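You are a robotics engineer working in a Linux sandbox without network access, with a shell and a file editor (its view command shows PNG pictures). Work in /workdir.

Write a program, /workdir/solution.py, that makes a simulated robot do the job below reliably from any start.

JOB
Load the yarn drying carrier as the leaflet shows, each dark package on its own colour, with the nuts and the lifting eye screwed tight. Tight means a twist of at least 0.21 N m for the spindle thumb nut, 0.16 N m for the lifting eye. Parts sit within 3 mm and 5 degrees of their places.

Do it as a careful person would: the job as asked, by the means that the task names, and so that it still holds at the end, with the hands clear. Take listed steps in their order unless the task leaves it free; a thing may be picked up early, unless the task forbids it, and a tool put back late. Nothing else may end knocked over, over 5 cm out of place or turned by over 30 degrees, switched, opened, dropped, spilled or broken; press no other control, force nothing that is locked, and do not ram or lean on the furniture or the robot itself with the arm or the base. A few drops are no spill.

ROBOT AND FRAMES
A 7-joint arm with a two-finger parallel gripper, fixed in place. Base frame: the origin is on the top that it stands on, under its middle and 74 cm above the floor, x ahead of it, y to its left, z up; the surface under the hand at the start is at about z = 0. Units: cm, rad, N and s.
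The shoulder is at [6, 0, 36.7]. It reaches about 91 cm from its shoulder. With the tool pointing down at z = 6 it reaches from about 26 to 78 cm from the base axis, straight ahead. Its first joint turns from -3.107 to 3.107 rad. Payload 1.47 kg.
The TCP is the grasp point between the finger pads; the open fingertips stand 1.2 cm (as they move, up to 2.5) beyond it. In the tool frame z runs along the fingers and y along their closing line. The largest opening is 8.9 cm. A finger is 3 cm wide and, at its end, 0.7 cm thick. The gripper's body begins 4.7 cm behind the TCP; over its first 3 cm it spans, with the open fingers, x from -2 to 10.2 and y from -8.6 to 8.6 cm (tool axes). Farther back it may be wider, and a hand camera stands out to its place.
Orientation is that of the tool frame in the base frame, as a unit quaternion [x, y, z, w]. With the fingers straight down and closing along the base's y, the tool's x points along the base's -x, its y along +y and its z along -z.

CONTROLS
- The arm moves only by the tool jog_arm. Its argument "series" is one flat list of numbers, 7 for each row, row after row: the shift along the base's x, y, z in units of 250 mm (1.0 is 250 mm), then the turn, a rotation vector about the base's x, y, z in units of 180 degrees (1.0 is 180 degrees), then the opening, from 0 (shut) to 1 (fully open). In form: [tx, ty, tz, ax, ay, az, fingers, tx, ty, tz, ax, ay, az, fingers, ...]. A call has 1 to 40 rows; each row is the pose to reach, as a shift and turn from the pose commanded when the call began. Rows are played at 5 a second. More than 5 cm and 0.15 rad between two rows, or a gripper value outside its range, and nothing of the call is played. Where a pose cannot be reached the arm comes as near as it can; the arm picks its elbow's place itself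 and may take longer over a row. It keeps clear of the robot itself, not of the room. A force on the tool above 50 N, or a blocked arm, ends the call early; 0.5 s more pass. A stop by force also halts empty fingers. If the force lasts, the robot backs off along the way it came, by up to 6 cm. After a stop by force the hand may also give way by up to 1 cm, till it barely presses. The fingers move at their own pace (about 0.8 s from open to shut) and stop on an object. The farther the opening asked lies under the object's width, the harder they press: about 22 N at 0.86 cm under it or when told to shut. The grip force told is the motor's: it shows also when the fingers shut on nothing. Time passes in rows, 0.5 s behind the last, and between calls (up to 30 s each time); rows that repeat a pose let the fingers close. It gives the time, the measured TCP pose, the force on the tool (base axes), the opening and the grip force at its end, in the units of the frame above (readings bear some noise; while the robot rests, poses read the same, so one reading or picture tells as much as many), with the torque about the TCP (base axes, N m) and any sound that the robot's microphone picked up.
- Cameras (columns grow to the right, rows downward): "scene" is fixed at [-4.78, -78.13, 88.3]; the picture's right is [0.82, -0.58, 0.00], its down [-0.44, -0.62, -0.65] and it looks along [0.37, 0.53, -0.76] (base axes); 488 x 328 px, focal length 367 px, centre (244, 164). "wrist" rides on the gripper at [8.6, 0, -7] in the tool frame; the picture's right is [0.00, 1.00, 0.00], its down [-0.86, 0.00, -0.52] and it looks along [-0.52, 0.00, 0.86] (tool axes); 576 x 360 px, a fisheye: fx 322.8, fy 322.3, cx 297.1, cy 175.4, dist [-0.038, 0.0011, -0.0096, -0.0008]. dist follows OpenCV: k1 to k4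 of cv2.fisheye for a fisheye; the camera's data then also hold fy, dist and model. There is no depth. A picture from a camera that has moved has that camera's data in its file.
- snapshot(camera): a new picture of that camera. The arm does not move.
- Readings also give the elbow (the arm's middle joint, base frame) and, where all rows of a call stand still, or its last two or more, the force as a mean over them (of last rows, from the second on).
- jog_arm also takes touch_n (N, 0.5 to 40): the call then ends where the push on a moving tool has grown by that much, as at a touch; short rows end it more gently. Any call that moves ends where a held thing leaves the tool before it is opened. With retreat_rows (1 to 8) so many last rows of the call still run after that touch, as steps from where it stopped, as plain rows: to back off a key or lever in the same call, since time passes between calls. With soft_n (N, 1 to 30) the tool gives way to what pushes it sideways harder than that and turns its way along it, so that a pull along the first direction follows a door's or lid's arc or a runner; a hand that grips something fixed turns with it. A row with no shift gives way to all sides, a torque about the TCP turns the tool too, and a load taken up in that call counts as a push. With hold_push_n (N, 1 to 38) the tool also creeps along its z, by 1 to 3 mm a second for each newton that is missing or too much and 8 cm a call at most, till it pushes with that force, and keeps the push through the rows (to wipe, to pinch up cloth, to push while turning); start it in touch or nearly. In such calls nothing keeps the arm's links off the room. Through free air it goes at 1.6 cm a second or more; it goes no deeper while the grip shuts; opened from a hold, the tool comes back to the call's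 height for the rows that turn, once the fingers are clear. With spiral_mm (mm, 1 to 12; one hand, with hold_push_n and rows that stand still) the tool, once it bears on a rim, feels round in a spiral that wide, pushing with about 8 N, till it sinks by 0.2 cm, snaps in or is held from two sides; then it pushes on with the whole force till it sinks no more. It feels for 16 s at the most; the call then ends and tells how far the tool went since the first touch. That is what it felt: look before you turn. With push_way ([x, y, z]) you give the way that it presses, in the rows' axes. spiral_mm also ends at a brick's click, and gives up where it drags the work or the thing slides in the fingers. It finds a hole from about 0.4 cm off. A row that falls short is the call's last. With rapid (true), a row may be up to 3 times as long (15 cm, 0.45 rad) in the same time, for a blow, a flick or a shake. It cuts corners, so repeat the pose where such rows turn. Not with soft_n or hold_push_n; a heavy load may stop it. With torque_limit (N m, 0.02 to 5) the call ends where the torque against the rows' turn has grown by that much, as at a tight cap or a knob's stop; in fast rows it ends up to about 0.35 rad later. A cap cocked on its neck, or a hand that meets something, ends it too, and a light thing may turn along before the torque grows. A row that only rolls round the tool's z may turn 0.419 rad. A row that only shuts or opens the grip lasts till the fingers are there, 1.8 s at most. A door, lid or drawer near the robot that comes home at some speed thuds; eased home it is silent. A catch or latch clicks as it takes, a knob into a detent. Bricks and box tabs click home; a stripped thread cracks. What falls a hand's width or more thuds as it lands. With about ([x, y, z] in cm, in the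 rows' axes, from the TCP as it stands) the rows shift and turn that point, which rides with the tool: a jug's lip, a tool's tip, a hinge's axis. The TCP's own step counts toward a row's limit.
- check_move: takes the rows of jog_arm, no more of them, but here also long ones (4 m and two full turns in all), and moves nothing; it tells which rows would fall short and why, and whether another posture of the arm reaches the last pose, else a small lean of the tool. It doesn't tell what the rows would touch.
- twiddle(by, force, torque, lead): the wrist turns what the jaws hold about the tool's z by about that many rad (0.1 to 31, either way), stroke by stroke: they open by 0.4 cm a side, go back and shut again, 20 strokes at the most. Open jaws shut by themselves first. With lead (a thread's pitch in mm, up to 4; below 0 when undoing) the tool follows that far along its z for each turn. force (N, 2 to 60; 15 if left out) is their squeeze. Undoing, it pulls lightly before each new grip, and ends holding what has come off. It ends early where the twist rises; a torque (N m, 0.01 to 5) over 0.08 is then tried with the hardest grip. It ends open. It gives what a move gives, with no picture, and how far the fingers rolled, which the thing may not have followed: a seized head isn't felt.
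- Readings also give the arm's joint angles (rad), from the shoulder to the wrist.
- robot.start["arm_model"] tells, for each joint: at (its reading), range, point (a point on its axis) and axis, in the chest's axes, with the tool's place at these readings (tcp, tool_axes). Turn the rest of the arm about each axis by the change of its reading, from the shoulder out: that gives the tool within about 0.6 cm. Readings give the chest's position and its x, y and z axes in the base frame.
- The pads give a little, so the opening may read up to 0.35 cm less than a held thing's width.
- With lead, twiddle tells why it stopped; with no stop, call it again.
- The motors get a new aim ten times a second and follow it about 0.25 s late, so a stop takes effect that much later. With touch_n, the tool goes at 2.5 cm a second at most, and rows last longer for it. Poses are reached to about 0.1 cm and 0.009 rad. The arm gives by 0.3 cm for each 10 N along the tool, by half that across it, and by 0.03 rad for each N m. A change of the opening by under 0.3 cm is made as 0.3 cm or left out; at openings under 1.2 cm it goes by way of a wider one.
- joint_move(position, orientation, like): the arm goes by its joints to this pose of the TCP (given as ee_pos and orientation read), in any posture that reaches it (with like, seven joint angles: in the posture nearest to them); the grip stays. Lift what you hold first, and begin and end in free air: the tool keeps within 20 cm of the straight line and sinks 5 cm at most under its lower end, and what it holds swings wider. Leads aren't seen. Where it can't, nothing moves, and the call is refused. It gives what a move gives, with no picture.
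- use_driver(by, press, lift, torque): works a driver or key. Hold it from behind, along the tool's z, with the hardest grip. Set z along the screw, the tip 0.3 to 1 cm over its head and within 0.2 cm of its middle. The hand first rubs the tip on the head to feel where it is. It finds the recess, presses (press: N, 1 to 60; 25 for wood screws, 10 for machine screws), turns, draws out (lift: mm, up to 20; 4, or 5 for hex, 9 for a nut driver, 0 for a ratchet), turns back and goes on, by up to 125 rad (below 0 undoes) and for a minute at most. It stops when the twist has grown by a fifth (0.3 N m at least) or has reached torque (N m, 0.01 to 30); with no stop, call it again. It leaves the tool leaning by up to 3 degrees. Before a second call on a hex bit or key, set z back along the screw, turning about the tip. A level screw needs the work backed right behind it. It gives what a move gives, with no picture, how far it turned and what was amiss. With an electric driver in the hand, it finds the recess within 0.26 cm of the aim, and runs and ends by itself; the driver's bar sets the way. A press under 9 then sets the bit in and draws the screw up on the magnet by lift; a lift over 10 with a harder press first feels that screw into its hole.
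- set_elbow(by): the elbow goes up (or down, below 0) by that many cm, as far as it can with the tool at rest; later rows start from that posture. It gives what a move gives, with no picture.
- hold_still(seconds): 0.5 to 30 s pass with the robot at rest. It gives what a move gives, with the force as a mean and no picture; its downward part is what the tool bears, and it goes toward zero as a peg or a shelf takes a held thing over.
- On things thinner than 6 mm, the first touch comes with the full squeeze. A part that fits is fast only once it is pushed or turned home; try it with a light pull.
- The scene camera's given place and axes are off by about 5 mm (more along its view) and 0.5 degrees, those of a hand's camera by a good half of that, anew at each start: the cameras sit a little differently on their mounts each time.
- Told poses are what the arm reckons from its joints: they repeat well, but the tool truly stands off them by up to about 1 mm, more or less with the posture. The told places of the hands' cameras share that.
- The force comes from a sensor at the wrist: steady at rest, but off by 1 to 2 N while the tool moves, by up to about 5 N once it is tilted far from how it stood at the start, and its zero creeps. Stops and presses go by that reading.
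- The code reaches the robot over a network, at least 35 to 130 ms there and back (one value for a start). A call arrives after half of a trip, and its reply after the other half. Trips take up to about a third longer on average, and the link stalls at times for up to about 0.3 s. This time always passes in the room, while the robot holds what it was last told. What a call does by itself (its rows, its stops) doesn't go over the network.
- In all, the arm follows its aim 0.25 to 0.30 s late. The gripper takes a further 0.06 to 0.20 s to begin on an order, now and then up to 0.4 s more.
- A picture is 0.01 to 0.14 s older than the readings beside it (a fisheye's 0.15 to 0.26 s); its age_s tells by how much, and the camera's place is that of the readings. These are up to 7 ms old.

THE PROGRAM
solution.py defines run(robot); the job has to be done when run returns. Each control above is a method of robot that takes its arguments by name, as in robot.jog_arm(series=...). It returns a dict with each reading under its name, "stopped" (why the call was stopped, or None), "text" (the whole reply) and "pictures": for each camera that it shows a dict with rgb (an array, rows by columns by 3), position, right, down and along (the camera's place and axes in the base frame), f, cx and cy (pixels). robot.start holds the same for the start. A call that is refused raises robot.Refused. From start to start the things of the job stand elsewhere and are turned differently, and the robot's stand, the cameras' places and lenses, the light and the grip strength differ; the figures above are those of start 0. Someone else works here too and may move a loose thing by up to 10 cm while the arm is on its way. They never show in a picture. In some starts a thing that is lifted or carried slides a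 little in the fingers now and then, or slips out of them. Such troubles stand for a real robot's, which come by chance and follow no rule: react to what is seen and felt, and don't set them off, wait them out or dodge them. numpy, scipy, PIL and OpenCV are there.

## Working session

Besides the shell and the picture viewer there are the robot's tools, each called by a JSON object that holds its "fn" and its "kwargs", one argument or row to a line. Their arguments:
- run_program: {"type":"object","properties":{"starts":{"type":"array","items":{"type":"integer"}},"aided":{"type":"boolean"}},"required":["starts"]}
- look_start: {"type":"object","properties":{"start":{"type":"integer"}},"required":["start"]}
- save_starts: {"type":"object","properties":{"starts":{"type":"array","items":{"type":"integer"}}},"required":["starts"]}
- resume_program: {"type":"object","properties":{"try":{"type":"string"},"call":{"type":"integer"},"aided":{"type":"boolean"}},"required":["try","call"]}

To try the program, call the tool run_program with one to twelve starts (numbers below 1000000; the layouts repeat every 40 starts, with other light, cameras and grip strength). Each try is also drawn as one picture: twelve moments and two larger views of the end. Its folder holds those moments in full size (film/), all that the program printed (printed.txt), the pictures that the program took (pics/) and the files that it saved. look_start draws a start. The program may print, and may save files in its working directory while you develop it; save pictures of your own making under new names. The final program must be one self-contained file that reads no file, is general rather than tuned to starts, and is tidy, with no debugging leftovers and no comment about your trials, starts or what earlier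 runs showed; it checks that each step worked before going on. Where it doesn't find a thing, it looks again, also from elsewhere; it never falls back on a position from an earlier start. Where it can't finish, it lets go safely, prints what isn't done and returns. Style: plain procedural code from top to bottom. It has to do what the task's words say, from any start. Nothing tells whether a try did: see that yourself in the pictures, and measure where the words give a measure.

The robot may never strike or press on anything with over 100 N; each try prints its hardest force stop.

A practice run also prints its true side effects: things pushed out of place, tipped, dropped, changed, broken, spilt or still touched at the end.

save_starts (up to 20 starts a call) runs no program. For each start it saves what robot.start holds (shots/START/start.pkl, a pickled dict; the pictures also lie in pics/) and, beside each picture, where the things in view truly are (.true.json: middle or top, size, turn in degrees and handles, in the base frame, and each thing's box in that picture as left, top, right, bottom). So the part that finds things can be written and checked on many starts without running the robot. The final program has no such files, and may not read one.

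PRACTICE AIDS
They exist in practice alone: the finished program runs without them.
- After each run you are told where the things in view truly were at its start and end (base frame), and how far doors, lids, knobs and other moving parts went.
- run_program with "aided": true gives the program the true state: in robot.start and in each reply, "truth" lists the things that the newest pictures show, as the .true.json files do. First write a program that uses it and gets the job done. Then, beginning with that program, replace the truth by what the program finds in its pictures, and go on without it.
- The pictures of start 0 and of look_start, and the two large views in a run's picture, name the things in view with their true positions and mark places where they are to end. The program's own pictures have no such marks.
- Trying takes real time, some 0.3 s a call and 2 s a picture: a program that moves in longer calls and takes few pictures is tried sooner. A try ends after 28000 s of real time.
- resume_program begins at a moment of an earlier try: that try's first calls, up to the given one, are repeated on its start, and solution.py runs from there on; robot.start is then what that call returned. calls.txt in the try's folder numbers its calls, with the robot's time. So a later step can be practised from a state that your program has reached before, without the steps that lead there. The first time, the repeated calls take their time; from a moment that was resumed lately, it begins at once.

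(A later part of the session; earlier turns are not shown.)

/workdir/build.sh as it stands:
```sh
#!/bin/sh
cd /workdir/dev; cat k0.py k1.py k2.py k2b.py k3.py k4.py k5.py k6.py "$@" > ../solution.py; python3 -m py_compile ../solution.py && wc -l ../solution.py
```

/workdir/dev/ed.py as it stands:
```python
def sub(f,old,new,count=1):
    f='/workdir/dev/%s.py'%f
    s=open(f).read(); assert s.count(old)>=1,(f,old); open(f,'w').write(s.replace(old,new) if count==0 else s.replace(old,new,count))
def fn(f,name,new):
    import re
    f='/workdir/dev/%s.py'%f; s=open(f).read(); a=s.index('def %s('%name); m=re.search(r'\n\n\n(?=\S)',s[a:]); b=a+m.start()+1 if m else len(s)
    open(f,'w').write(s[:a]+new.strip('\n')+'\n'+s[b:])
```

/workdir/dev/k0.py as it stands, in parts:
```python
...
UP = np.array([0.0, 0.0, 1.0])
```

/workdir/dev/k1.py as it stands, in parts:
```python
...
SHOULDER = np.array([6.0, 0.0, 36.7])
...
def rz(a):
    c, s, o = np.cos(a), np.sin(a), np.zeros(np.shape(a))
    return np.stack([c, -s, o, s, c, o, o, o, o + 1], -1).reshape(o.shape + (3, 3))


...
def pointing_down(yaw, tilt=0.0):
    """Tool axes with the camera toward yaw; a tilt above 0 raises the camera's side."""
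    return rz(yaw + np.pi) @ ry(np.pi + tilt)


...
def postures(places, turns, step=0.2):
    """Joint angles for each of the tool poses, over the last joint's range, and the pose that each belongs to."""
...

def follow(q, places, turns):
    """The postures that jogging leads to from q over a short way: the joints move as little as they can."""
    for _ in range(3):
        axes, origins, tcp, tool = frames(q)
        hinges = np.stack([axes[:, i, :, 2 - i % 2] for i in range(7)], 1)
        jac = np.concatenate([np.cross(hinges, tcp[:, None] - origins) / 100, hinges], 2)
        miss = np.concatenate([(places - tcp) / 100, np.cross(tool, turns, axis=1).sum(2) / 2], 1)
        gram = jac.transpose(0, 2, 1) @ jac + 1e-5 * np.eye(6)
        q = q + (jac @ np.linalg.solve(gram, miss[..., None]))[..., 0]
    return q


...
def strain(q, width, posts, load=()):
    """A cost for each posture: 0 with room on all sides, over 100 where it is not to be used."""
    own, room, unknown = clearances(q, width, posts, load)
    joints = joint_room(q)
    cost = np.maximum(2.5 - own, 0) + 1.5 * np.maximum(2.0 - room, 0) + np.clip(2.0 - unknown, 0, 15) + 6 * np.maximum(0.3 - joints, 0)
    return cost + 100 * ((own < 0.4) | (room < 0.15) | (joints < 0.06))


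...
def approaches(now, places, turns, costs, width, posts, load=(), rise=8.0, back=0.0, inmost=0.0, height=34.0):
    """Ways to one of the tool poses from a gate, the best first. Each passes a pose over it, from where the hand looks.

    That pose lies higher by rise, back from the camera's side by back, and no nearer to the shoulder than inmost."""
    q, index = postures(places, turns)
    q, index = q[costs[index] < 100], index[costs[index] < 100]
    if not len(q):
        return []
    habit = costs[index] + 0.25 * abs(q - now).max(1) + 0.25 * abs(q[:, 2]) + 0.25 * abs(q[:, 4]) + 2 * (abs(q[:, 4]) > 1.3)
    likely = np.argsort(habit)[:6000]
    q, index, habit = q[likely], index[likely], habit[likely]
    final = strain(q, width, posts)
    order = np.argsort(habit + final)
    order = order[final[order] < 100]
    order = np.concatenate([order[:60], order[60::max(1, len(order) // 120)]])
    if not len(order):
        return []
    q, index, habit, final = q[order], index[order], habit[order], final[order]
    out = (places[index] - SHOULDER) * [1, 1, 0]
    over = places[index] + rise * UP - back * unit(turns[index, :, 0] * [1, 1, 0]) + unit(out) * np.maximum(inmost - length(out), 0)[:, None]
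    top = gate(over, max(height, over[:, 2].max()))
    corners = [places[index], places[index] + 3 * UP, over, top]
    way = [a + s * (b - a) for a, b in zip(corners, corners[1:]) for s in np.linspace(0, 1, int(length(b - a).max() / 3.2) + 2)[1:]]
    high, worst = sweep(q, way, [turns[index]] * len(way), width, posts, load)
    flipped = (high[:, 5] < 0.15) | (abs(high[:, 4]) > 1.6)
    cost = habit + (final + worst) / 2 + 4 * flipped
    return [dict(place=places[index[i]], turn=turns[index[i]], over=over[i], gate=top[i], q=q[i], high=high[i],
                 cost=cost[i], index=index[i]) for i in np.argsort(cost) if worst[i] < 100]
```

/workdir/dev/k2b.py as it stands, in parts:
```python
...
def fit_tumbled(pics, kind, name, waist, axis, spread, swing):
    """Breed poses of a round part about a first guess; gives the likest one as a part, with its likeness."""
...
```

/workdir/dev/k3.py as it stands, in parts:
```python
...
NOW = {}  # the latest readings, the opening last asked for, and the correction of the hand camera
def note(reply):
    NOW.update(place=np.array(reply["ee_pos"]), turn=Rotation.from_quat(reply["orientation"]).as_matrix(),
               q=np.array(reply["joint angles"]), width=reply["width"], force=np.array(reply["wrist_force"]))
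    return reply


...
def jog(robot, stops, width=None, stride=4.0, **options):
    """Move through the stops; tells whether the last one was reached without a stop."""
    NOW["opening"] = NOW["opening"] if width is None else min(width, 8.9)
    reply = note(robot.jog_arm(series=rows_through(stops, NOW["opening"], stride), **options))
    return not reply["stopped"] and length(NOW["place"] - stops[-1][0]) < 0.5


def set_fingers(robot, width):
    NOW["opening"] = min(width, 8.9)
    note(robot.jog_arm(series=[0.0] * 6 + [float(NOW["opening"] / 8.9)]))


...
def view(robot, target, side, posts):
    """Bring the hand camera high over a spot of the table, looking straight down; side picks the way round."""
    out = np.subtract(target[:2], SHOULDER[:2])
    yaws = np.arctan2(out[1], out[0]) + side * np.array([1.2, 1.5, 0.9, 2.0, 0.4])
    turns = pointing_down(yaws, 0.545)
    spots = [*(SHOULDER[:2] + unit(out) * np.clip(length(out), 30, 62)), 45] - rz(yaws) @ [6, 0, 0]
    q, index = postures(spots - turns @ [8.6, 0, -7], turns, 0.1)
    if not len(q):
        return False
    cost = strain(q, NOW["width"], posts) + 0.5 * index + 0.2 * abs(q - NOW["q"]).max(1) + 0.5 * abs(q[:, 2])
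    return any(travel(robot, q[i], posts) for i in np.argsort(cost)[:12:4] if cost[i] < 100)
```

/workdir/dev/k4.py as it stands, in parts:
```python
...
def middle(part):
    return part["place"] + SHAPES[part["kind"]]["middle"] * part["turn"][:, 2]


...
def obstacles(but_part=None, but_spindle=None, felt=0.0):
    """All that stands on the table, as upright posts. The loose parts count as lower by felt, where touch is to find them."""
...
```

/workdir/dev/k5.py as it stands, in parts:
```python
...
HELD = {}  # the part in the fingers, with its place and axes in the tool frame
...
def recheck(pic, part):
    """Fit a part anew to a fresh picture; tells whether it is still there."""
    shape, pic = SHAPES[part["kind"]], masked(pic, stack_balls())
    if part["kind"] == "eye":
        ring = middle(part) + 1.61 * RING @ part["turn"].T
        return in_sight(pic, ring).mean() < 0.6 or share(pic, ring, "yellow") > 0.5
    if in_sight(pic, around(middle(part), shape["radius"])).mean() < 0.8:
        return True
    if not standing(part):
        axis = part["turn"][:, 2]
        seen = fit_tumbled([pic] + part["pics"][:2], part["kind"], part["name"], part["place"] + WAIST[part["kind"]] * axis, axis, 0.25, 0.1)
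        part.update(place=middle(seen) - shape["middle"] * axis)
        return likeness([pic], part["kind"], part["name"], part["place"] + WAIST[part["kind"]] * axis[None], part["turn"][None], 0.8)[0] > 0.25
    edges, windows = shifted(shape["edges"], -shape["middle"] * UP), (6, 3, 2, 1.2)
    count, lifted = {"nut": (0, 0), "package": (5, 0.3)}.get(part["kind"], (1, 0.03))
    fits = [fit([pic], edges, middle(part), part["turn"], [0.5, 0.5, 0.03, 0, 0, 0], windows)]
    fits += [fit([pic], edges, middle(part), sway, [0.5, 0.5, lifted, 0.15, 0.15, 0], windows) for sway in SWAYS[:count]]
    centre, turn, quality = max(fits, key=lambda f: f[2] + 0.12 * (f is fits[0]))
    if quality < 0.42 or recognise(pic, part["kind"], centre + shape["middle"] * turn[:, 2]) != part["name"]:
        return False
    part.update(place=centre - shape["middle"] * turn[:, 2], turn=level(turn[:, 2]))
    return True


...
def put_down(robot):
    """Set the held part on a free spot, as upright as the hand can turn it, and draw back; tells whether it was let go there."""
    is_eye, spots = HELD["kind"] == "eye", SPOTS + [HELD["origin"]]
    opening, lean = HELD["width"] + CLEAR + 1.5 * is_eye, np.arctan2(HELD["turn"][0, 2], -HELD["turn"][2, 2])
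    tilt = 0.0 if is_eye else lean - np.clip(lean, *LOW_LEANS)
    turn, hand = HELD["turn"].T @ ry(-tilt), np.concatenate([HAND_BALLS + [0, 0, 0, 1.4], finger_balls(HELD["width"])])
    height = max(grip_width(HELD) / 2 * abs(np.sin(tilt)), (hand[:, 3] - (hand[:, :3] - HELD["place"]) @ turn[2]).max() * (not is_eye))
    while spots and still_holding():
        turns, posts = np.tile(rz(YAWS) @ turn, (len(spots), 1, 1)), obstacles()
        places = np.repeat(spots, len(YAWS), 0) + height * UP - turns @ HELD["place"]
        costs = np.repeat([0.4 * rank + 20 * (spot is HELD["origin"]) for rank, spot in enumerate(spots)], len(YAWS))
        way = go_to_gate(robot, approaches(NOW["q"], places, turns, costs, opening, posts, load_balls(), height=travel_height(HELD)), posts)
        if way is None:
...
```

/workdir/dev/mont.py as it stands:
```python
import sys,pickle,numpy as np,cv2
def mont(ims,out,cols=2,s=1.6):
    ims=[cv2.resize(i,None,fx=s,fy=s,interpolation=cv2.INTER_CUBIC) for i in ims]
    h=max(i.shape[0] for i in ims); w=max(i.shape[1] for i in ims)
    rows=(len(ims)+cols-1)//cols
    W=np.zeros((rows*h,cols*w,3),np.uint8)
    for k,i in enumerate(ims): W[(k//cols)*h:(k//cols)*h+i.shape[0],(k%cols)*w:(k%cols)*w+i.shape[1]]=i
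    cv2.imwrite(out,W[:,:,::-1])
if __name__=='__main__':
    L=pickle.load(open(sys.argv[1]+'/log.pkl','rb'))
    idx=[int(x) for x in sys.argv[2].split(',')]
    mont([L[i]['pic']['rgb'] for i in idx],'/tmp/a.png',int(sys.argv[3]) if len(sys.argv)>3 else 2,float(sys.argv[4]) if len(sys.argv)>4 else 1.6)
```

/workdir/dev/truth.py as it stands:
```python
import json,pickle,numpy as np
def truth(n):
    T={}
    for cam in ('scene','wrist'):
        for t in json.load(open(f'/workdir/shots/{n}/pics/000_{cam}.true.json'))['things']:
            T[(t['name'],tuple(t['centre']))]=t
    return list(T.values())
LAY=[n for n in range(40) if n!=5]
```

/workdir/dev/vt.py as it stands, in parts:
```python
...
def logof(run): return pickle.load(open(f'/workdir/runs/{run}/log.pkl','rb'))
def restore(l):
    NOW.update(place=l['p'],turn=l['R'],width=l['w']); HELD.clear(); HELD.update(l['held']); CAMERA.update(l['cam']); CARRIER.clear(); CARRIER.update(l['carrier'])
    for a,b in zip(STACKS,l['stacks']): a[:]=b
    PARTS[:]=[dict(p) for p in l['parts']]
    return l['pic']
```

```bash
cd /workdir/dev; cat > /tmp/p.py <<'E'
from ed import *
sub('k5','''!= part["name"]:
        return False
    part.update(place=centre''','''!= part["name"]:
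        return part["kind"] == "nut" and fit_tumbled([pic], "nut", "nut", middle(part), UP, 0.15, 0.02)["likeness"] > 0.4
    part.update(place=centre''')
sub('k5','''                HELD.clear()
                set_fingers(robot, opening)
                jog(robot, [(NOW["place"] - 7''','''                HELD.clear()
                if is_eye:
                    set_fingers(robot, NOW["width"] + 0.5)
                    note(robot.hold_still(seconds=2.0))
                set_fingers(robot, opening)
                jog(robot, [(NOW["place"] - 7''')
sub('k5','''tells whether it was let go there."""
    is_eye, spots''','''tells whether it was let go there.

    The tall eye is left to come to rest between the barely open fingers first."""
    is_eye, spots''')
sub('k3','''+ 0.5 * abs(q[:, 2])
    return any(travel''','''+ 0.5 * abs(q[:, 2]) + 4 * flipped(q)
    return any(travel''')
sub('k1','''    flipped = (high[:, 5] < 0.15) | (abs(high[:, 4]) > 1.6)
    cost = habit + (final + worst) / 2 + 4 * flipped
''','''    cost = habit + (final + worst) / 2 + 4 * flipped(high)
''')
sub('k1','''def follow(q''','''def flipped(q):
    """Which postures have the wrist bent the other way, which is awkward to get to."""
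    return (q[:, 5] < 0.15) | (abs(q[:, 4]) > 1.6)


def follow(q''')
E
python3 /tmp/p.py; cd ..; python3 dev/t34.py | grep -E "nut False"; cat > dev/t35.py <<'E'
from vt import *
import glob,re
n=0;f=0
for run in sorted(glob.glob('/workdir/runs/031_*'))[:4]:
    for l in logof(run.split('/')[-1]):
        pass
q=[]
for r in (30,45,62):
  for a in np.linspace(-1.8,1.8,9):
    for side in (1,-1):
        out=rz(a)@[r,0,0]; yaws=a+side*np.array([1.2,1.5,.9,2,.4]); turns=pointing_down(yaws,.545)
        spots=[*(SHOULDER[:2]+out[:2]),45]-rz(yaws)@[6,0,0]
        qq,index=postures(spots-turns@[8.6,0,-7],turns,.1)
        if not len(qq): print(r,a,side,'none'); continue
        c=strain(qq,8.9,obstacles())+.5*index+.5*abs(qq[:,2]); i=c.argmin(); j=(c+4*flipped(qq)).argmin()
        if i!=j or flipped(qq)[j]: print(r,round(a,1),side,qq[i],c[i].round(1),'->',qq[j],c[j].round(1),index[j])
E
python3 dev/t35.py | head -30
```

```text
031_start47 106 nut False False obl 0.47 surv [-16.54   5.81] re [-16.54   5.81] lik 0.00
031_start47 165 nut False False obl 0.48 surv [-16.88   5.88] re [-16.88   5.88] lik 0.00
031_start65 70 nut False False obl 0.92 surv [-0.24  0.11] re [-0.24  0.11] lik 0.55
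031_start65 86 nut False False obl 0.92 surv [-0.19  0.13] re [-0.19  0.13] lik 0.55
031_start65 113 nut False False obl 0.94 surv [-0.19  0.13] re [-0.19  0.13] lik 0.53
031_start67 127 nut False False obl 0.47 surv [ 10.79 -17.31] re [ 10.79 -17.31] lik 0.00
032_start67 48 nut False False obl 1.01 surv [-0.18  0.08] re [-0.18  0.08] lik 0.52Traceback (most recent call last):
  File "/tmp/p.py", line 1, in <module>
    from ed import *
ModuleNotFoundError: No module named 'ed'
Traceback (most recent call last):
  File "/workdir/dev/t35.py", line 15, in <module>
    c=strain(qq,8.9,obstacles())+.5*index+.5*abs(qq[:,2]); i=c.argmin(); j=(c+4*flipped(qq)).argmin()
                                                                                ^^^^^^^
NameError: name 'flipped' is not defined
```

```bash
cd /workdir/dev; PYTHONPATH=. python3 /tmp/p.py; cd ..; python3 dev/t34.py | grep -E "nut False"; python3 dev/t35.py | head -30
```

```text
031_start47 106 nut False False obl 0.47 surv [-16.54   5.81] re [-16.54   5.81] lik 0.00
031_start47 165 nut False False obl 0.48 surv [-16.88   5.88] re [-16.88   5.88] lik 0.00
031_start65 70 nut False True obl 0.92 surv [-0.24  0.11] re [-0.24  0.11] lik 0.55
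031_start65 86 nut False True obl 0.92 surv [-0.19  0.13] re [-0.19  0.13] lik 0.55
031_start65 113 nut False True obl 0.94 surv [-0.19  0.13] re [-0.19  0.13] lik 0.53
031_start67 127 nut False False obl 0.47 surv [ 10.79 -17.31] re [ 10.79 -17.31] lik 0.00
032_start67 48 nut False True obl 1.01 surv [-0.18  0.08] re [-0.18  0.08] lik 0.52
30 -1.8 -1 [-0.66 -0.02 -0.33  2.19  2.62 -1.27 -0.9 ] 0.2 -> [-1.5  -0.63  0.38  2.57 -0.32  1.3   1.9 ] 0.3 0
30 -0.4 1 [-1.59 -0.02  0.33  2.19 -2.62 -1.27  0.9 ] 0.2 -> [-1.74 -0.64  0.43  2.53  0.69  1.57 -2.3 ] 0.2 0
30 0.0 1 [-1.14 -0.02  0.33  2.19 -2.62 -1.27  0.9 ] 0.2 -> [-0.12 -0.69 -0.52  2.58  0.23  1.27 -1.8 ] 0.3 0
45 -1.8 1 [-2.38  0.37  0.05  1.65 -2.6  -1.27  1.2 ] 0.0 -> [-1.97 -0.14 -0.3   2.2   0.54  1.19 -1.9 ] 0.1 0
45 -1.8 -1 [-1.22  0.37 -0.05  1.65  2.6  -1.27 -1.2 ] 0.0 -> [-1.63 -0.14  0.3   2.2  -0.54  1.19  1.9 ] 0.1 0
45 -1.4 1 [-1.93  0.37  0.05  1.65 -2.6  -1.27  1.2 ] 0.0 -> [-1.52 -0.14 -0.3   2.2   0.54  1.19 -1.9 ] 0.1 0
45 -1.4 -1 [-0.77  0.37 -0.05  1.65  2.6  -1.27 -1.2 ] 0.0 -> [-1.18 -0.14  0.3   2.2  -0.54  1.19  1.9 ] 0.1 0
45 -0.9 1 [-1.48  0.37  0.05  1.65 -2.6  -1.27  1.2 ] 0.0 -> [-1.07 -0.14 -0.3   2.2   0.54  1.19 -1.9 ] 0.1 0
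45 -0.9 -1 [-0.32  0.37 -0.05  1.65  2.6  -1.27 -1.2 ] 0.0 -> [-0.73 -0.14  0.3   2.2  -0.54  1.19  1.9 ] 0.1 0
45 -0.4 1 [-1.03  0.37  0.05  1.65 -2.6  -1.27  1.2 ] 0.0 -> [-0.62 -0.14 -0.3   2.2   0.54  1.19 -1.9 ] 0.1 0
45 -0.4 -1 [ 0.13  0.37 -0.05  1.65  2.6  -1.27 -1.2 ] 0.0 -> [-0.28 -0.14  0.3   2.2  -0.54  1.19  1.9 ] 0.1 0
45 0.0 1 [-0.58  0.37  0.05  1.65 -2.6  -1.27  1.2 ] 0.0 -> [-0.17 -0.14 -0.3   2.2   0.54  1.19 -1.9 ] 0.1 0
45 0.0 -1 [ 0.58  0.37 -0.05  1.65  2.6  -1.27 -1.2 ] 0.0 -> [ 0.17 -0.14  0.3   2.2  -0.54  1.19  1.9 ] 0.1 0
45 0.4 1 [-0.13  0.37  0.05  1.65 -2.6  -1.27  1.2 ] 0.0 -> [ 0.28 -0.14 -0.3   2.2   0.54  1.19 -1.9 ] 0.1 0
45 0.4 -1 [ 1.03  0.37 -0.05  1.65  2.6  -1.27 -1.2 ] 0.0 -> [ 0.62 -0.14  0.3   2.2  -0.54  1.19  1.9 ] 0.1 0
45 0.9 1 [ 0.32  0.37  0.05  1.65 -2.6  -1.27  1.2 ] 0.0 -> [ 0.73 -0.14 -0.3   2.2   0.54  1.19 -1.9 ] 0.1 0
45 0.9 -1 [ 1.48  0.37 -0.05  1.65  2.6  -1.27 -1.2 ] 0.0 -> [ 1.07 -0.14  0.3   2.2  -0.54  1.19  1.9 ] 0.1 0
45 1.3 1 [ 0.77  0.37  0.05  1.65 -2.6  -1.27  1.2 ] 0.0 -> [ 1.18 -0.14 -0.3   2.2   0.54  1.19 -1.9 ] 0.1 0
45 1.3 -1 [ 1.93  0.37 -0.05  1.65  2.6  -1.27 -1.2 ] 0.0 -> [ 2.5  -0.17 -0.63  2.19 -0.67  1.27  2.  ] 0.3 0
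45 1.8 1 [ 1.22  0.37  0.05  1.65 -2.6  -1.27  1.2 ] 0.0 -> [ 1.63 -0.14 -0.3   2.2   0.54  1.19 -1.9 ] 0.1 0
```

```bash
cd /workdir; ./build.sh dbg.py
```

```text
1719 ../solution.py
```

{"fn": "run_program", "kwargs": {
  "starts": [74,75,77,78,79,81,82,83,84,86,88,90],
  "aided": true
}}

```text
start 74: the program ran to its end; ended at 1468 s after 932 calls; force stops 0; side effects: none; picture: runs/033_start74/film.png
truly, at the start (base frame, cm): drying carrier middle [33.3, -6.3, 9.2], turned -172.0 degrees; red yarn package middle [37.5, 14.2, 3.4], turned -89.0 degrees; pink yarn package middle [18.2, 29.8, 3.4], turned -89.0 degrees; package spacer middle [24.0, -50.9, 0.6], turned -174.0 degrees; top plate middle [26.2, -23.9, 1.1], turned 84.0 degrees; green yarn package middle [18.5, 13.8, 3.4], turned -89.0 degrees; yellow yarn package middle [23.9, 21.2, 3.4], turned 174.0 degrees; package spacer middle [39.5, -33.0, 1.1], turned -90.0 degrees; top plate middle [37.1, -52.7, 0.6], turned -123.0 degrees; blue yarn package middle [27.7, 30.0, 3.4], turned -89.0 degrees; white yarn package middle [37.2, 30.2, 3.4], turned -89.0 degrees; package spacer middle [39.5, -41.2, 1.1], turned -90.0 degrees; top plate middle [29.5, -36.3, 1.1], turned 56.0 degrees; spindle thumb nut middle [20.5, -24.8, 1.4], turned -90.0 degrees; spindle thumb nut middle [20.5, -33.0, 1.4], turned -90.0 degrees; spindle thumb nut middle [20.5, -41.2, 1.4], turned -90.0 degrees
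truly, at the end (base frame, cm): drying carrier middle [33.3, -6.3, 9.2], turned -172.0 degrees; red yarn package middle [39.3, -8.7, 5.9], turned -119.0 degrees; pink yarn package middle [39.3, -8.7, 12.9], turned -60.0 degrees; package spacer middle [39.3, -8.7, 9.4], turned 35.0 degrees; top plate middle [32.3, 0.2, 16.4], turned 54.0 degrees; green yarn package middle [32.4, 0.1, 5.9], turned -150.0 degrees; yellow yarn package middle [32.3, 0.2, 12.9], turned 115.0 degrees; package spacer middle [28.2, -10.3, 9.4], turned -62.0 degrees; top plate middle [28.1, -10.3, 16.4], turned 41.0 degrees; blue yarn package middle [28.1, -10.3, 5.9], turned -126.0 degrees; white yarn package middle [28.1, -10.3, 12.9], turned -164.0 degrees; top plate middle [39.2, -8.7, 16.4], turned -90.0 degrees; spindle thumb nut middle [32.4, 0.2, 17.8], turned -78.0 degrees; spindle thumb nut middle [28.1, -10.3, 17.8], turned -146.0 degrees; spindle thumb nut middle [39.3, -8.7, 17.8], turned -133.0 degrees; lifting eye middle [33.3, -6.3, 13.4], turned 30.0 degrees
The carrier is loaded, and the nuts and the eye are tight.
stacks [5, 5, 5, 1] t 1468 cpu 165

start 75: the program ran to its end; ended at 1436 s after 939 calls; force stops 0; side effects: none; picture: runs/033_start75/film.png
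truly, at the start (base frame, cm): drying carrier middle [23.7, 14.1, 9.2], turned -94.0 degrees; red yarn package middle [38.3, 33.2, 3.4], turned -96.0 degrees; pink yarn package middle [21.0, 51.0, 3.4], turned -96.0 degrees; package spacer middle [39.5, -4.8, 1.1], turned -90.0 degrees; top plate middle [30.0, -4.8, 1.1], turned -90.0 degrees; green yarn package middle [19.4, 35.1, 3.4], turned -96.0 degrees; yellow yarn package middle [28.9, 34.1, 3.4], turned -96.0 degrees; package spacer middle [35.5, -33.2, 0.6], turned -175.0 degrees; top plate middle [31.6, -16.4, 1.1], turned 77.0 degrees; blue yarn package middle [30.3, 46.0, 3.4], turned -40.0 degrees; white yarn package middle [40.5, 45.6, 3.4], turned 88.0 degrees; package spacer middle [39.5, -21.2, 1.1], turned -90.0 degrees; top plate middle [25.9, -30.4, 0.6], turned -87.0 degrees; spindle thumb nut middle [20.5, -4.8, 1.4], turned -90.0 degrees; spindle thumb nut middle [20.5, -13.0, 1.4], turned -90.0 degrees; spindle thumb nut middle [22.3, -21.9, 1.4], turned 153.0 degrees
truly, at the end (base frame, cm): drying carrier middle [23.7, 14.1, 9.2], turned -94.0 degrees; red yarn package middle [27.4, 19.5, 5.9], turned -110.0 degrees; pink yarn package middle [27.3, 19.5, 12.9], turned 174.0 degrees; package spacer middle [17.2, 14.6, 9.4], turned -165.0 degrees; top plate middle [27.3, 19.5, 16.4], turned -46.0 degrees; green yarn package middle [17.2, 14.6, 5.9], turned -145.0 degrees; yellow yarn package middle [17.1, 14.6, 12.9], turned 69.0 degrees; package spacer middle [27.3, 19.6, 9.4], turned -141.0 degrees; top plate middle [17.2, 14.6, 16.4], turned -72.0 degrees; blue yarn package middle [26.4, 8.3, 5.9], turned -9.0 degrees; white yarn package middle [26.4, 8.2, 12.9], turned 58.0 degrees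; package spacer middle [26.4, 8.3, 9.4], turned -31.0 degrees; top plate middle [26.4, 8.2, 16.4], turned -87.0 degrees; spindle thumb nut middle [17.2, 14.6, 17.8], turned -20.0 degrees; spindle thumb nut middle [27.3, 19.5, 17.8], turned -16.0 degrees; spindle thumb nut middle [26.5, 8.3, 17.8], turned -37.0 degrees
The carrier is loaded, and the nuts and the eye are tight.
stacks [5, 5, 5, 1] t 1436 cpu 124

start 77: the program ran to its end; ended at 1496 s after 946 calls; force stops 0; side effects: none; picture: runs/033_start77/film.png
truly, at the start (base frame, cm): drying carrier middle [24.8, 20.5, 9.2], turned -89.0 degrees; red yarn package middle [39.3, 37.9, 3.4], turned -91.0 degrees; pink yarn package middle [20.6, 54.3, 3.4], turned -91.0 degrees; package spacer middle [39.5, 0.2, 1.1], turned -90.0 degrees; top plate middle [30.0, 0.2, 1.1], turned -90.0 degrees; green yarn package middle [17.8, 45.2, 3.5], turned 151.0 degrees; yellow yarn package middle [29.8, 38.1, 3.4], turned -91.0 degrees; package spacer middle [37.1, -12.5, 1.1], turned 0.0 degrees; top plate middle [30.0, -8.0, 1.1], turned -90.0 degrees; blue yarn package middle [30.1, 54.1, 3.4], turned -91.0 degrees; white yarn package middle [39.6, 53.9, 3.4], turned -91.0 degrees; package spacer middle [30.6, -28.5, 0.6], turned 135.0 degrees; top plate middle [26.7, -15.4, 1.1], turned 67.0 degrees; spindle thumb nut middle [42.6, -15.4, 1.4], turned -105.0 degrees; spindle thumb nut middle [20.5, -8.0, 1.4], turned -90.0 degrees; spindle thumb nut middle [20.5, -16.2, 1.4], turned -90.0 degrees
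truly, at the end (base frame, cm): drying carrier middle [24.7, 20.5, 9.2], turned -89.0 degrees; red yarn package middle [28.0, 26.2, 5.9], turned -118.0 degrees; pink yarn package middle [27.9, 26.1, 12.9], turned -151.0 degrees; top plate middle [30.3, 1.9, 1.6], turned 62.0 degrees; green yarn package middle [18.2, 20.5, 5.9], turned 178.0 degrees; yellow yarn package middle [18.2, 20.4, 12.9], turned -121.0 degrees; top plate middle [18.2, 20.4, 16.4], turned -75.0 degrees; blue yarn package middle [28.2, 15.0, 5.9], turned 163.0 degrees; white yarn package middle [28.1, 14.9, 12.9], turned -151.0 degrees; top plate middle [27.9, 26.1, 16.4], turned 167.0 degrees; spindle thumb nut middle [27.9, 26.2, 17.8], turned -62.0 degrees; spindle thumb nut middle [18.2, 20.4, 17.8], turned -27.0 degrees; spindle thumb nut middle [28.1, 14.9, 17.8], turned 76.0 degrees; lifting eye middle [24.7, 20.5, 13.4], turned 1.0 degrees; package tray middle [30.0, 46.1, 1.8], turned -91.0 degrees; drying carrier leaflet middle [57.0, 21.4, 13.3], turned -90.0 degrees
The carrier is loaded, and the nuts and the eye are tight.
stacks [5, 5, 5, 1] t 1496 cpu 212

start 78: the program ran to its end; ended at 1334 s after 912 calls; force stops 0; side effects: none; picture: runs/033_start78/film.png
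truly, at the start (base frame, cm): drying carrier middle [23.9, 23.9, 9.2], turned -88.0 degrees; red yarn package middle [48.9, 55.3, 2.9], turned -138.0 degrees; pink yarn package middle [19.2, 60.4, 3.4], turned -91.0 degrees; package spacer middle [34.7, -22.9, 0.6], turned -63.0 degrees; top plate middle [35.0, 5.3, 1.1], turned -144.0 degrees; green yarn package middle [18.9, 44.4, 3.4], turned -91.0 degrees; yellow yarn package middle [19.5, 52.9, 3.4], turned 168.0 degrees; package spacer middle [35.7, -4.1, 1.1], turned 90.0 degrees; top plate middle [27.0, -1.7, 1.1], turned -107.0 degrees; blue yarn package middle [28.7, 60.3, 3.4], turned -91.0 degrees; white yarn package middle [38.2, 60.2, 3.4], turned -91.0 degrees; package spacer middle [39.5, -11.2, 1.1], turned -90.0 degrees; top plate middle [24.6, -23.1, 0.6], turned 129.0 degrees; spindle thumb nut middle [20.5, 5.2, 1.4], turned -90.0 degrees; spindle thumb nut middle [20.5, -3.0, 1.4], turned -90.0 degrees; spindle thumb nut middle [20.5, -11.2, 1.4], turned -90.0 degrees
truly, at the end (base frame, cm): drying carrier middle [23.9, 24.0, 9.2], turned -88.0 degrees; red yarn package middle [27.0, 29.8, 5.9], turned -150.0 degrees; pink yarn package middle [26.9, 29.8, 12.9], turned -45.0 degrees; package spacer middle [27.0, 29.8, 9.4], turned 53.0 degrees; top plate middle [17.5, 23.7, 16.4], turned -53.0 degrees; green yarn package middle [17.5, 23.7, 5.9], turned -121.0 degrees; yellow yarn package middle [17.4, 23.7, 12.9], turned -147.0 degrees; package spacer middle [17.5, 23.7, 9.4], turned 118.0 degrees; top plate middle [26.9, 29.8, 16.4], turned -87.0 degrees; blue yarn package middle [27.4, 18.5, 5.9], turned -118.0 degrees; white yarn package middle [27.4, 18.4, 12.9], turned -90.0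 degrees; package spacer middle [27.4, 18.4, 9.4], turned -45.0 degrees; top plate middle [27.5, 18.4, 16.4], turned 159.0 degrees; spindle thumb nut middle [17.4, 23.7, 17.8], turned -69.0 degrees; spindle thumb nut middle [27.4, 18.5, 17.8], turned -37.0 degrees; spindle thumb nut middle [26.9, 29.7, 17.8], turned -84.0 degrees
The carrier is loaded, and the nuts and the eye are tight.
stacks [5, 5, 5, 1] t 1334 cpu 117

start 79: the program ran to its end; ended at 1528 s after 1170 calls; force stops 0; side effects: none; picture: runs/033_start79/film.png
truly, at the start (base frame, cm): drying carrier middle [26.4, 14.3, 9.2], turned -89.0 degrees; red yarn package middle [39.3, 33.7, 3.4], turned -91.0 degrees; pink yarn package middle [20.7, 50.1, 3.4], turned -91.0 degrees; package spacer middle [37.8, -34.1, 0.6], turned -49.0 degrees; top plate middle [30.0, -4.8, 1.1], turned -90.0 degrees; green yarn package middle [20.6, 38.3, 3.4], turned 52.0 degrees; yellow yarn package middle [29.8, 33.9, 3.4], turned -91.0 degrees; package spacer middle [39.5, -13.0, 1.1], turned -90.0 degrees; top plate middle [30.0, -13.0, 1.1], turned -90.0 degrees; blue yarn package middle [30.2, 49.9, 3.4], turned -91.0 degrees; white yarn package middle [39.7, 49.7, 3.4], turned -91.0 degrees; package spacer middle [39.5, -21.2, 1.1], turned -90.0 degrees; top plate middle [30.0, -21.2, 1.1], turned -90.0 degrees; spindle thumb nut middle [41.3, -2.5, 1.4], turned -83.0 degrees; spindle thumb nut middle [22.7, -11.9, 1.4], turned 45.0 degrees; spindle thumb nut middle [21.7, -23.6, 1.4], turned 13.0 degrees
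truly, at the end (base frame, cm): drying carrier middle [26.4, 14.3, 9.2], turned -89.0 degrees; red yarn package middle [29.5, 20.0, 5.9], turned -61.0 degrees; pink yarn package middle [29.5, 20.0, 12.9], turned -76.0 degrees; package spacer middle [29.5, 20.0, 9.4], turned 70.0 degrees; top plate middle [29.5, 20.0, 16.4], turned -44.0 degrees; green yarn package middle [19.9, 14.2, 5.9], turned 143.0 degrees; yellow yarn package middle [19.9, 14.1, 12.9], turned -91.0 degrees; package spacer middle [19.8, 14.1, 9.4], turned -48.0 degrees; top plate middle [19.8, 14.2, 16.4], turned -31.0 degrees; blue yarn package middle [29.8, 8.8, 5.9], turned -179.0 degrees; white yarn package middle [29.8, 8.7, 12.9], turned 164.0 degrees; package spacer middle [29.7, 8.8, 9.4], turned -75.0 degrees; top plate middle [29.8, 8.7, 16.4], turned -75.0 degrees; spindle thumb nut middle [19.9, 14.2, 17.8], turned -82.0 degrees; spindle thumb nut middle [29.5, 20.0, 17.8], turned 51.0 degrees; spindle thumb nut middle [29.8, 8.8, 17.8], turned 35.0 degrees
The carrier is loaded, and the nuts and the eye are tight.
stacks [5, 5, 5, 1] t 1528 cpu 152

start 81: the program ran to its end; ended at 1441 s after 970 calls; force stops 0; side effects: none; picture: runs/033_start81/film.png
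truly, at the start (base frame, cm): drying carrier middle [26.6, 18.9, 9.2], turned -86.0 degrees; red yarn package middle [41.3, 42.8, 3.5], turned 114.0 degrees; pink yarn package middle [17.1, 51.4, 3.5], turned 28.0 degrees; package spacer middle [37.5, 1.0, 1.1], turned -89.0 degrees; top plate middle [28.0, 0.8, 1.1], turned -89.0 degrees; green yarn package middle [20.1, 38.0, 3.4], turned -88.0 degrees; yellow yarn package middle [29.6, 38.3, 3.4], turned -88.0 degrees; package spacer middle [37.6, -7.2, 1.1], turned -89.0 degrees; top plate middle [28.1, -7.4, 1.1], turned -89.0 degrees; blue yarn package middle [25.1, 56.0, 3.5], turned 89.0 degrees; white yarn package middle [38.5, 54.7, 3.4], turned -88.0 degrees; package spacer middle [37.7, -15.4, 1.1], turned -89.0 degrees; top plate middle [28.2, -15.6, 1.1], turned -89.0 degrees; spindle thumb nut middle [18.5, 0.7, 1.4], turned -89.0 degrees; spindle thumb nut middle [20.7, -8.1, 1.4], turned -153.0 degrees; spindle thumb nut middle [20.5, -17.1, 1.4], turned 84.0 degrees
truly, at the end (base frame, cm): drying carrier middle [26.6, 18.9, 9.2], turned -86.0 degrees; red yarn package middle [29.4, 24.8, 5.9], turned 61.0 degrees; pink yarn package middle [29.4, 24.7, 12.9], turned 28.0 degrees; package spacer middle [20.2, 18.4, 9.4], turned 14.0 degrees; top plate middle [20.2, 18.4, 16.4], turned 46.0 degrees; green yarn package middle [20.1, 18.4, 5.9], turned -74.0 degrees; yellow yarn package middle [20.1, 18.5, 12.9], turned -118.0 degrees; top plate middle [30.3, 13.6, 16.4], turned -9.0 degrees; blue yarn package middle [30.2, 13.5, 5.9], turned 106.0 degrees; white yarn package middle [30.3, 13.5, 12.9], turned -58.0 degrees; package spacer middle [29.5, 24.7, 9.4], turned -60.0 degrees; top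 plate middle [29.5, 24.8, 16.4], turned -74.0 degrees; spindle thumb nut middle [20.1, 18.4, 17.8], turned -64.0 degrees; spindle thumb nut middle [30.2, 13.5, 17.8], turned -85.0 degrees; spindle thumb nut middle [29.4, 24.7, 17.8], turned 47.0 degrees; lifting eye middle [26.6, 18.9, 13.4], turned 0.0 degrees
The carrier is loaded, and the nuts and the eye are tight.
stacks [5, 5, 5, 1] t 1441 cpu 152

start 82: the program ran to its end; ended at 999 s after 532 calls; force stops 0; side effects: none; picture: runs/033_start82/film.png
truly, at the start (base frame, cm): drying carrier middle [26.6, 13.3, 9.2], turned -85.0 degrees; red yarn package middle [38.7, 38.0, 3.4], turned 59.0 degrees; pink yarn package middle [20.5, 50.3, 3.4], turned -89.0 degrees; package spacer middle [39.5, -4.8, 1.1], turned -90.0 degrees; top plate middle [30.0, -4.8, 1.1], turned -90.0 degrees; green yarn package middle [26.3, 35.5, 3.4], turned -79.0 degrees; yellow yarn package middle [27.5, 52.8, 3.5], turned -1.0 degrees; package spacer middle [39.5, -13.0, 1.1], turned -90.0 degrees; top plate middle [30.0, -13.0, 1.1], turned -90.0 degrees; blue yarn package middle [29.1, 44.4, 3.4], turned 75.0 degrees; white yarn package middle [39.5, 50.6, 3.4], turned -89.0 degrees; package spacer middle [36.9, -33.9, 0.6], turned 16.0 degrees; top plate middle [27.3, -33.7, 0.6], turned -168.0 degrees; spindle thumb nut middle [20.5, -4.8, 1.4], turned -90.0 degrees; spindle thumb nut middle [22.5, -12.1, 1.4], turned 134.0 degrees; spindle thumb nut middle [20.5, -21.2, 1.4], turned -90.0 degrees
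truly, at the end (base frame, cm): drying carrier middle [26.6, 13.3, 9.2], turned -85.0 degrees; red yarn package middle [29.4, 19.2, 5.9], turned 0.0 degrees; pink yarn package middle [29.4, 19.2, 12.9], turned -90.0 degrees; package spacer middle [20.2, 12.7, 9.4], turned 165.0 degrees; top plate middle [30.3, 8.0, 16.4], turned -75.0 degrees; green yarn package middle [20.1, 12.7, 5.9], turned -92.0 degrees; yellow yarn package middle [20.2, 12.7, 12.9], turned 43.0 degrees; package spacer middle [30.3, 7.9, 9.4], turned -86.0 degrees; top plate middle [20.2, 12.7, 16.4], turned 14.0 degrees; blue yarn package middle [30.3, 7.9, 5.9], turned -15.0 degrees; white yarn package middle [30.2, 8.0, 12.9], turned -59.0 degrees; package spacer middle [29.3, 19.2, 9.4], turned 67.0 degrees; top plate middle [29.4, 19.1, 16.4], turned 30.0 degrees; spindle thumb nut middle [20.5, -4.9, 1.4], turned -79.0 degrees; spindle thumb nut middle [22.5, -12.0, 1.4], turned 117.0 degrees; spindle thumb nut middle [20.6, -21.2, 1.4], turned -90.0 degrees
Not loaded: nut, nut, nut, eye
stacks [4, 4, 4, 0] t 999 cpu 229

start 83: the program ran to its end; ended at 1221 s after 845 calls; force stops 0; side effects: none; picture: runs/033_start83/film.png
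truly, at the start (base frame, cm): drying carrier middle [25.4, 19.8, 9.2], turned -85.0 degrees; red yarn package middle [40.8, 42.6, 3.5], turned 90.0 degrees; pink yarn package middle [20.7, 55.5, 3.4], turned -94.0 degrees; package spacer middle [39.1, 1.0, 1.1], turned -92.0 degrees; top plate middle [29.6, 1.2, 1.1], turned -92.0 degrees; green yarn package middle [18.9, 44.7, 3.4], turned 1.0 degrees; yellow yarn package middle [28.9, 47.0, 3.4], turned -99.0 degrees; package spacer middle [38.9, -7.2, 1.1], turned -92.0 degrees; top plate middle [29.4, -7.0, 1.1], turned -92.0 degrees; blue yarn package middle [30.2, 54.8, 3.4], turned -94.0 degrees; white yarn package middle [39.7, 54.1, 3.4], turned -94.0 degrees; package spacer middle [26.0, -27.5, 0.6], turned 34.0 degrees; top plate middle [33.0, -15.6, 1.1], turned -104.0 degrees; spindle thumb nut middle [20.1, 1.5, 1.4], turned -92.0 degrees; spindle thumb nut middle [20.0, -9.8, 1.4], turned -5.0 degrees; spindle thumb nut middle [19.7, -14.9, 1.4], turned -92.0 degrees
truly, at the end (base frame, cm): drying carrier middle [25.4, 19.8, 9.2], turned -85.0 degrees; red yarn package middle [28.1, 25.6, 5.9], turned 31.0 degrees; pink yarn package middle [28.1, 25.7, 12.9], turned 176.0 degrees; package spacer middle [18.9, 19.2, 9.4], turned -34.0 degrees; top plate middle [28.1, 25.7, 16.4], turned -77.0 degrees; green yarn package middle [18.9, 19.2, 5.9], turned 18.0 degrees; yellow yarn package middle [18.8, 19.1, 12.9], turned -174.0 degrees; package spacer middle [29.1, 14.4, 9.4], turned -63.0 degrees; top plate middle [29.1, 14.5, 16.4], turned -62.0 degrees; blue yarn package middle [29.1, 14.4, 5.9], turned -108.0 degrees; white yarn package middle [29.2, 14.5, 12.9], turned -120.0 degrees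; package spacer middle [28.1, 25.7, 9.4], turned 78.0 degrees; top plate middle [18.9, 19.1, 16.4], turned -74.0 degrees; spindle thumb nut middle [18.9, 19.2, 17.8], turned -78.0 degrees; spindle thumb nut middle [29.1, 14.5, 17.8], turned 3.0 degrees; spindle thumb nut middle [28.1, 25.7, 17.8], turned 55.0 degrees
The carrier is loaded, and the nuts and the eye are tight.
stacks [5, 5, 5, 1] t 1221 cpu 112

start 84: the program ran to its end; ended at 1463 s after 919 calls; force stops 0; side effects: none; picture: runs/033_start84/film.png
truly, at the start (base frame, cm): drying carrier middle [24.3, 22.6, 9.2], turned -88.0 degrees; red yarn package middle [37.4, 42.5, 3.4], turned -95.0 degrees; pink yarn package middle [23.4, 51.8, 3.4], turned 113.0 degrees; package spacer middle [36.5, 6.7, 1.1], turned -97.0 degrees; top plate middle [29.1, -25.2, 0.6], turned 112.0 degrees; green yarn package middle [18.4, 44.2, 3.4], turned -95.0 degrees; yellow yarn package middle [27.9, 43.4, 3.4], turned -95.0 degrees; package spacer middle [39.0, -20.9, 0.6], turned -130.0 degrees; top plate middle [30.0, -3.0, 1.1], turned -90.0 degrees; blue yarn package middle [24.3, 61.5, 3.4], turned -143.0 degrees; white yarn package middle [41.1, 61.0, 3.6], turned -152.0 degrees; package spacer middle [39.5, -11.2, 1.1], turned -90.0 degrees; top plate middle [30.0, -11.2, 1.1], turned -90.0 degrees; spindle thumb nut middle [23.1, 7.9, 1.4], turned -138.0 degrees; spindle thumb nut middle [20.8, -6.8, 1.4], turned 3.0 degrees; spindle thumb nut middle [22.6, -1.1, 1.4], turned -66.0 degrees
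truly, at the end (base frame, cm): drying carrier middle [24.3, 22.5, 9.2], turned -88.0 degrees; red yarn package middle [27.5, 28.2, 5.9], turned -153.0 degrees; pink yarn package middle [27.4, 28.3, 12.9], turned 84.0 degrees; package spacer middle [17.8, 22.3, 9.4], turned -9.0 degrees; top plate middle [27.4, 28.3, 16.4], turned 155.0 degrees; green yarn package middle [17.8, 22.3, 5.9], turned -29.0 degrees; yellow yarn package middle [17.8, 22.3, 12.9], turned -39.0 degrees; package spacer middle [27.5, 28.3, 9.4], turned -130.0 degrees; top plate middle [27.8, 16.9, 16.4], turned -54.0 degrees; blue yarn package middle [27.7, 17.0, 5.9], turned -175.0 degrees; white yarn package middle [27.7, 17.0, 12.9], turned -137.0 degrees; package spacer middle [27.7, 17.0, 9.4], turned -80.0 degrees; top plate middle [17.9, 22.2, 16.4], turned -55.0 degrees; spindle thumb nut middle [17.8, 22.3, 17.8], turned -156.0 degrees; spindle thumb nut middle [27.4, 28.3, 17.8], turned 28.0 degrees; spindle thumb nut middle [27.7, 17.0, 17.8], turned -115.0 degrees
The carrier is loaded, and the nuts and the eye are tight.
stacks [5, 5, 5, 1] t 1462 cpu 167

start 86: the program ran to its end; ended at 3531 s after 3365 calls; force stops 0; side effects: none; picture: runs/033_start86/film.png
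truly, at the start (base frame, cm): drying carrier middle [26.9, 7.8, 9.2], turned -87.0 degrees; red yarn package middle [49.8, 39.9, 2.9], turned 72.0 degrees; pink yarn package middle [19.8, 39.4, 3.4], turned 157.0 degrees; package spacer middle [38.3, -14.2, 1.1], turned 163.0 degrees; top plate middle [26.9, -15.2, 1.1], turned 36.0 degrees; green yarn package middle [20.5, 28.0, 3.4], turned -90.0 degrees; yellow yarn package middle [30.0, 28.0, 3.4], turned -90.0 degrees; package spacer middle [34.2, -40.0, 0.6], turned -24.0 degrees; top plate middle [26.8, -24.0, 1.1], turned -159.0 degrees; blue yarn package middle [30.0, 44.0, 3.4], turned -90.0 degrees; white yarn package middle [39.5, 44.0, 3.4], turned -90.0 degrees; package spacer middle [39.5, -26.2, 1.1], turned -90.0 degrees; top plate middle [26.2, -35.4, 0.6], turned 15.0 degrees; spindle thumb nut middle [20.5, -9.8, 1.4], turned -90.0 degrees; spindle thumb nut middle [20.5, -18.0, 1.4], turned -90.0 degrees; spindle thumb nut middle [20.5, -26.2, 1.4], turned -90.0 degrees
truly, at the end (base frame, cm): drying carrier middle [27.3, 7.5, 9.2], turned -84.0 degrees; red yarn package middle [30.0, 13.4, 5.9], turned 120.0 degrees; pink yarn package middle [30.0, 13.4, 12.9], turned 131.0 degrees; package spacer middle [20.9, 6.8, 9.4], turned -44.0 degrees; top plate middle [29.9, 13.5, 16.4], turned 82.0 degrees; green yarn package middle [20.8, 6.7, 5.9], turned 63.0 degrees; yellow yarn package middle [20.8, 6.7, 12.9], turned 123.0 degrees; top plate middle [31.2, 2.3, 16.4], turned -5.0 degrees; blue yarn package middle [31.3, 2.3, 5.9], turned -176.0 degrees; white yarn package middle [31.2, 2.3, 12.9], turned 169.0 degrees; top plate middle [20.8, 6.8, 16.4], turned -84.0 degrees; spindle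 thumb nut middle [20.9, 6.8, 17.8], turned -67.0 degrees; spindle thumb nut middle [30.0, 13.4, 17.8], turned -71.0 degrees; spindle thumb nut middle [31.2, 2.2, 17.8], turned -125.0 degrees; lifting eye middle [27.3, 7.5, 13.4], turned -59.0 degrees; drying carrier leaflet middle [58.0, 12.8, 13.3], turned -90.0 degrees
The carrier is loaded, and the nuts and the eye are tight.
stacks [5, 5, 5, 1] t 3531 cpu 647

start 88: the program ran to its end; ended at 1233 s after 876 calls; force stops 0; side effects: none; picture: runs/033_start88/film.png
truly, at the start (base frame, cm): drying carrier middle [27.3, 23.7, 9.2], turned -97.0 degrees; red yarn package middle [40.1, 45.8, 3.4], turned -87.0 degrees; pink yarn package middle [20.5, 61.0, 3.4], turned -87.0 degrees; package spacer middle [39.5, 5.2, 1.1], turned -90.0 degrees; top plate middle [30.0, 5.2, 1.1], turned -90.0 degrees; green yarn package middle [19.0, 49.2, 3.5], turned -16.0 degrees; yellow yarn package middle [27.1, 53.2, 3.4], turned 11.0 degrees; package spacer middle [39.5, -3.0, 1.1], turned -90.0 degrees; top plate middle [30.0, -3.0, 1.1], turned -90.0 degrees; blue yarn package middle [30.0, 61.4, 3.4], turned -87.0 degrees; white yarn package middle [39.4, 61.8, 3.4], turned -87.0 degrees; package spacer middle [37.7, -21.6, 0.6], turned 164.0 degrees; top plate middle [27.4, -20.7, 0.6], turned -48.0 degrees; spindle thumb nut middle [22.4, 5.6, 1.4], turned 22.0 degrees; spindle thumb nut middle [22.5, -0.5, 1.4], turned 176.0 degrees; spindle thumb nut middle [20.5, -11.2, 1.4], turned -90.0 degrees
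truly, at the end (base frame, cm): drying carrier middle [27.3, 23.7, 9.2], turned -97.0 degrees; red yarn package middle [31.2, 29.0, 5.9], turned -132.0 degrees; pink yarn package middle [31.3, 28.9, 12.9], turned -103.0 degrees; top plate middle [29.9, 17.8, 16.4], turned -60.0 degrees; green yarn package middle [20.8, 24.4, 5.9], turned -29.0 degrees; yellow yarn package middle [20.9, 24.4, 12.9], turned 26.0 degrees; package spacer middle [20.9, 24.4, 9.4], turned -75.0 degrees; top plate middle [21.0, 24.4, 16.4], turned -45.0 degrees; blue yarn package middle [29.9, 17.8, 5.9], turned -132.0 degrees; white yarn package middle [29.9, 17.7, 12.9], turned -103.0 degrees; package spacer middle [31.3, 28.9, 9.4], turned -151.0 degrees; top plate middle [31.3, 28.8, 16.4], turned 13.0 degrees; spindle thumb nut middle [20.9, 24.4, 17.8], turned 79.0 degrees; spindle thumb nut middle [31.2, 28.9, 17.8], turned -115.0 degrees; spindle thumb nut middle [29.9, 17.7, 17.8], turned -24.0 degrees; lifting eye middle [27.3, 23.7, 13.4], turned 0.0 degrees
The carrier is loaded, and the nuts and the eye are tight.
stacks [5, 5, 5, 1] t 1233 cpu 114

start 90: the program ran to its end; ended at 1304 s after 883 calls; force stops 0; side effects: none; picture: runs/033_start90/film.png
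truly, at the start (base frame, cm): drying carrier middle [25.1, 13.3, 9.2], turned -88.0 degrees; red yarn package middle [39.0, 36.2, 3.4], turned -4.0 degrees; pink yarn package middle [21.5, 50.1, 3.4], turned -95.0 degrees; package spacer middle [39.5, -4.8, 1.1], turned -90.0 degrees; top plate middle [30.0, -4.8, 1.1], turned -90.0 degrees; green yarn package middle [20.2, 34.2, 3.4], turned -95.0 degrees; yellow yarn package middle [27.2, 41.6, 3.4], turned -127.0 degrees; package spacer middle [39.5, -13.0, 1.1], turned -90.0 degrees; top plate middle [26.2, -31.4, 0.6], turned 79.0 degrees; blue yarn package middle [31.0, 49.3, 3.4], turned -95.0 degrees; white yarn package middle [40.4, 48.5, 3.4], turned -95.0 degrees; package spacer middle [39.5, -21.2, 1.1], turned -90.0 degrees; top plate middle [37.3, -33.0, 0.6], turned -19.0 degrees; spindle thumb nut middle [23.4, -3.8, 1.4], turned -142.0 degrees; spindle thumb nut middle [21.7, -10.9, 1.4], turned 102.0 degrees; spindle thumb nut middle [20.5, -21.2, 1.4], turned -90.0 degrees
truly, at the end (base frame, cm): drying carrier middle [25.1, 13.3, 9.2], turned -88.0 degrees; red yarn package middle [28.1, 19.1, 5.9], turned -17.0 degrees; pink yarn package middle [28.1, 19.1, 12.9], turned -80.0 degrees; package spacer middle [18.6, 13.1, 9.4], turned 104.0 degrees; top plate middle [28.6, 7.8, 16.4], turned -87.0 degrees; green yarn package middle [18.6, 13.0, 5.9], turned -144.0 degrees; yellow yarn package middle [18.5, 13.1, 12.9], turned -121.0 degrees; package spacer middle [28.5, 7.8, 9.4], turned -61.0 degrees; top plate middle [18.5, 13.1, 16.4], turned 6.0 degrees; blue yarn package middle [28.5, 7.8, 5.9], turned -79.0 degrees; white yarn package middle [28.6, 7.8, 12.9], turned -96.0 degrees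; package spacer middle [28.1, 19.1, 9.4], turned -59.0 degrees; top plate middle [28.1, 19.0, 16.4], turned 12.0 degrees; spindle thumb nut middle [18.6, 13.1, 17.8], turned -161.0 degrees; spindle thumb nut middle [28.6, 7.8, 17.8], turned 139.0 degrees; spindle thumb nut middle [28.1, 19.1, 17.8], turned -4.0 degrees
The carrier is loaded, and the nuts and the eye are tight.
stacks [5, 5, 5, 1] t 1304 cpu 116
```

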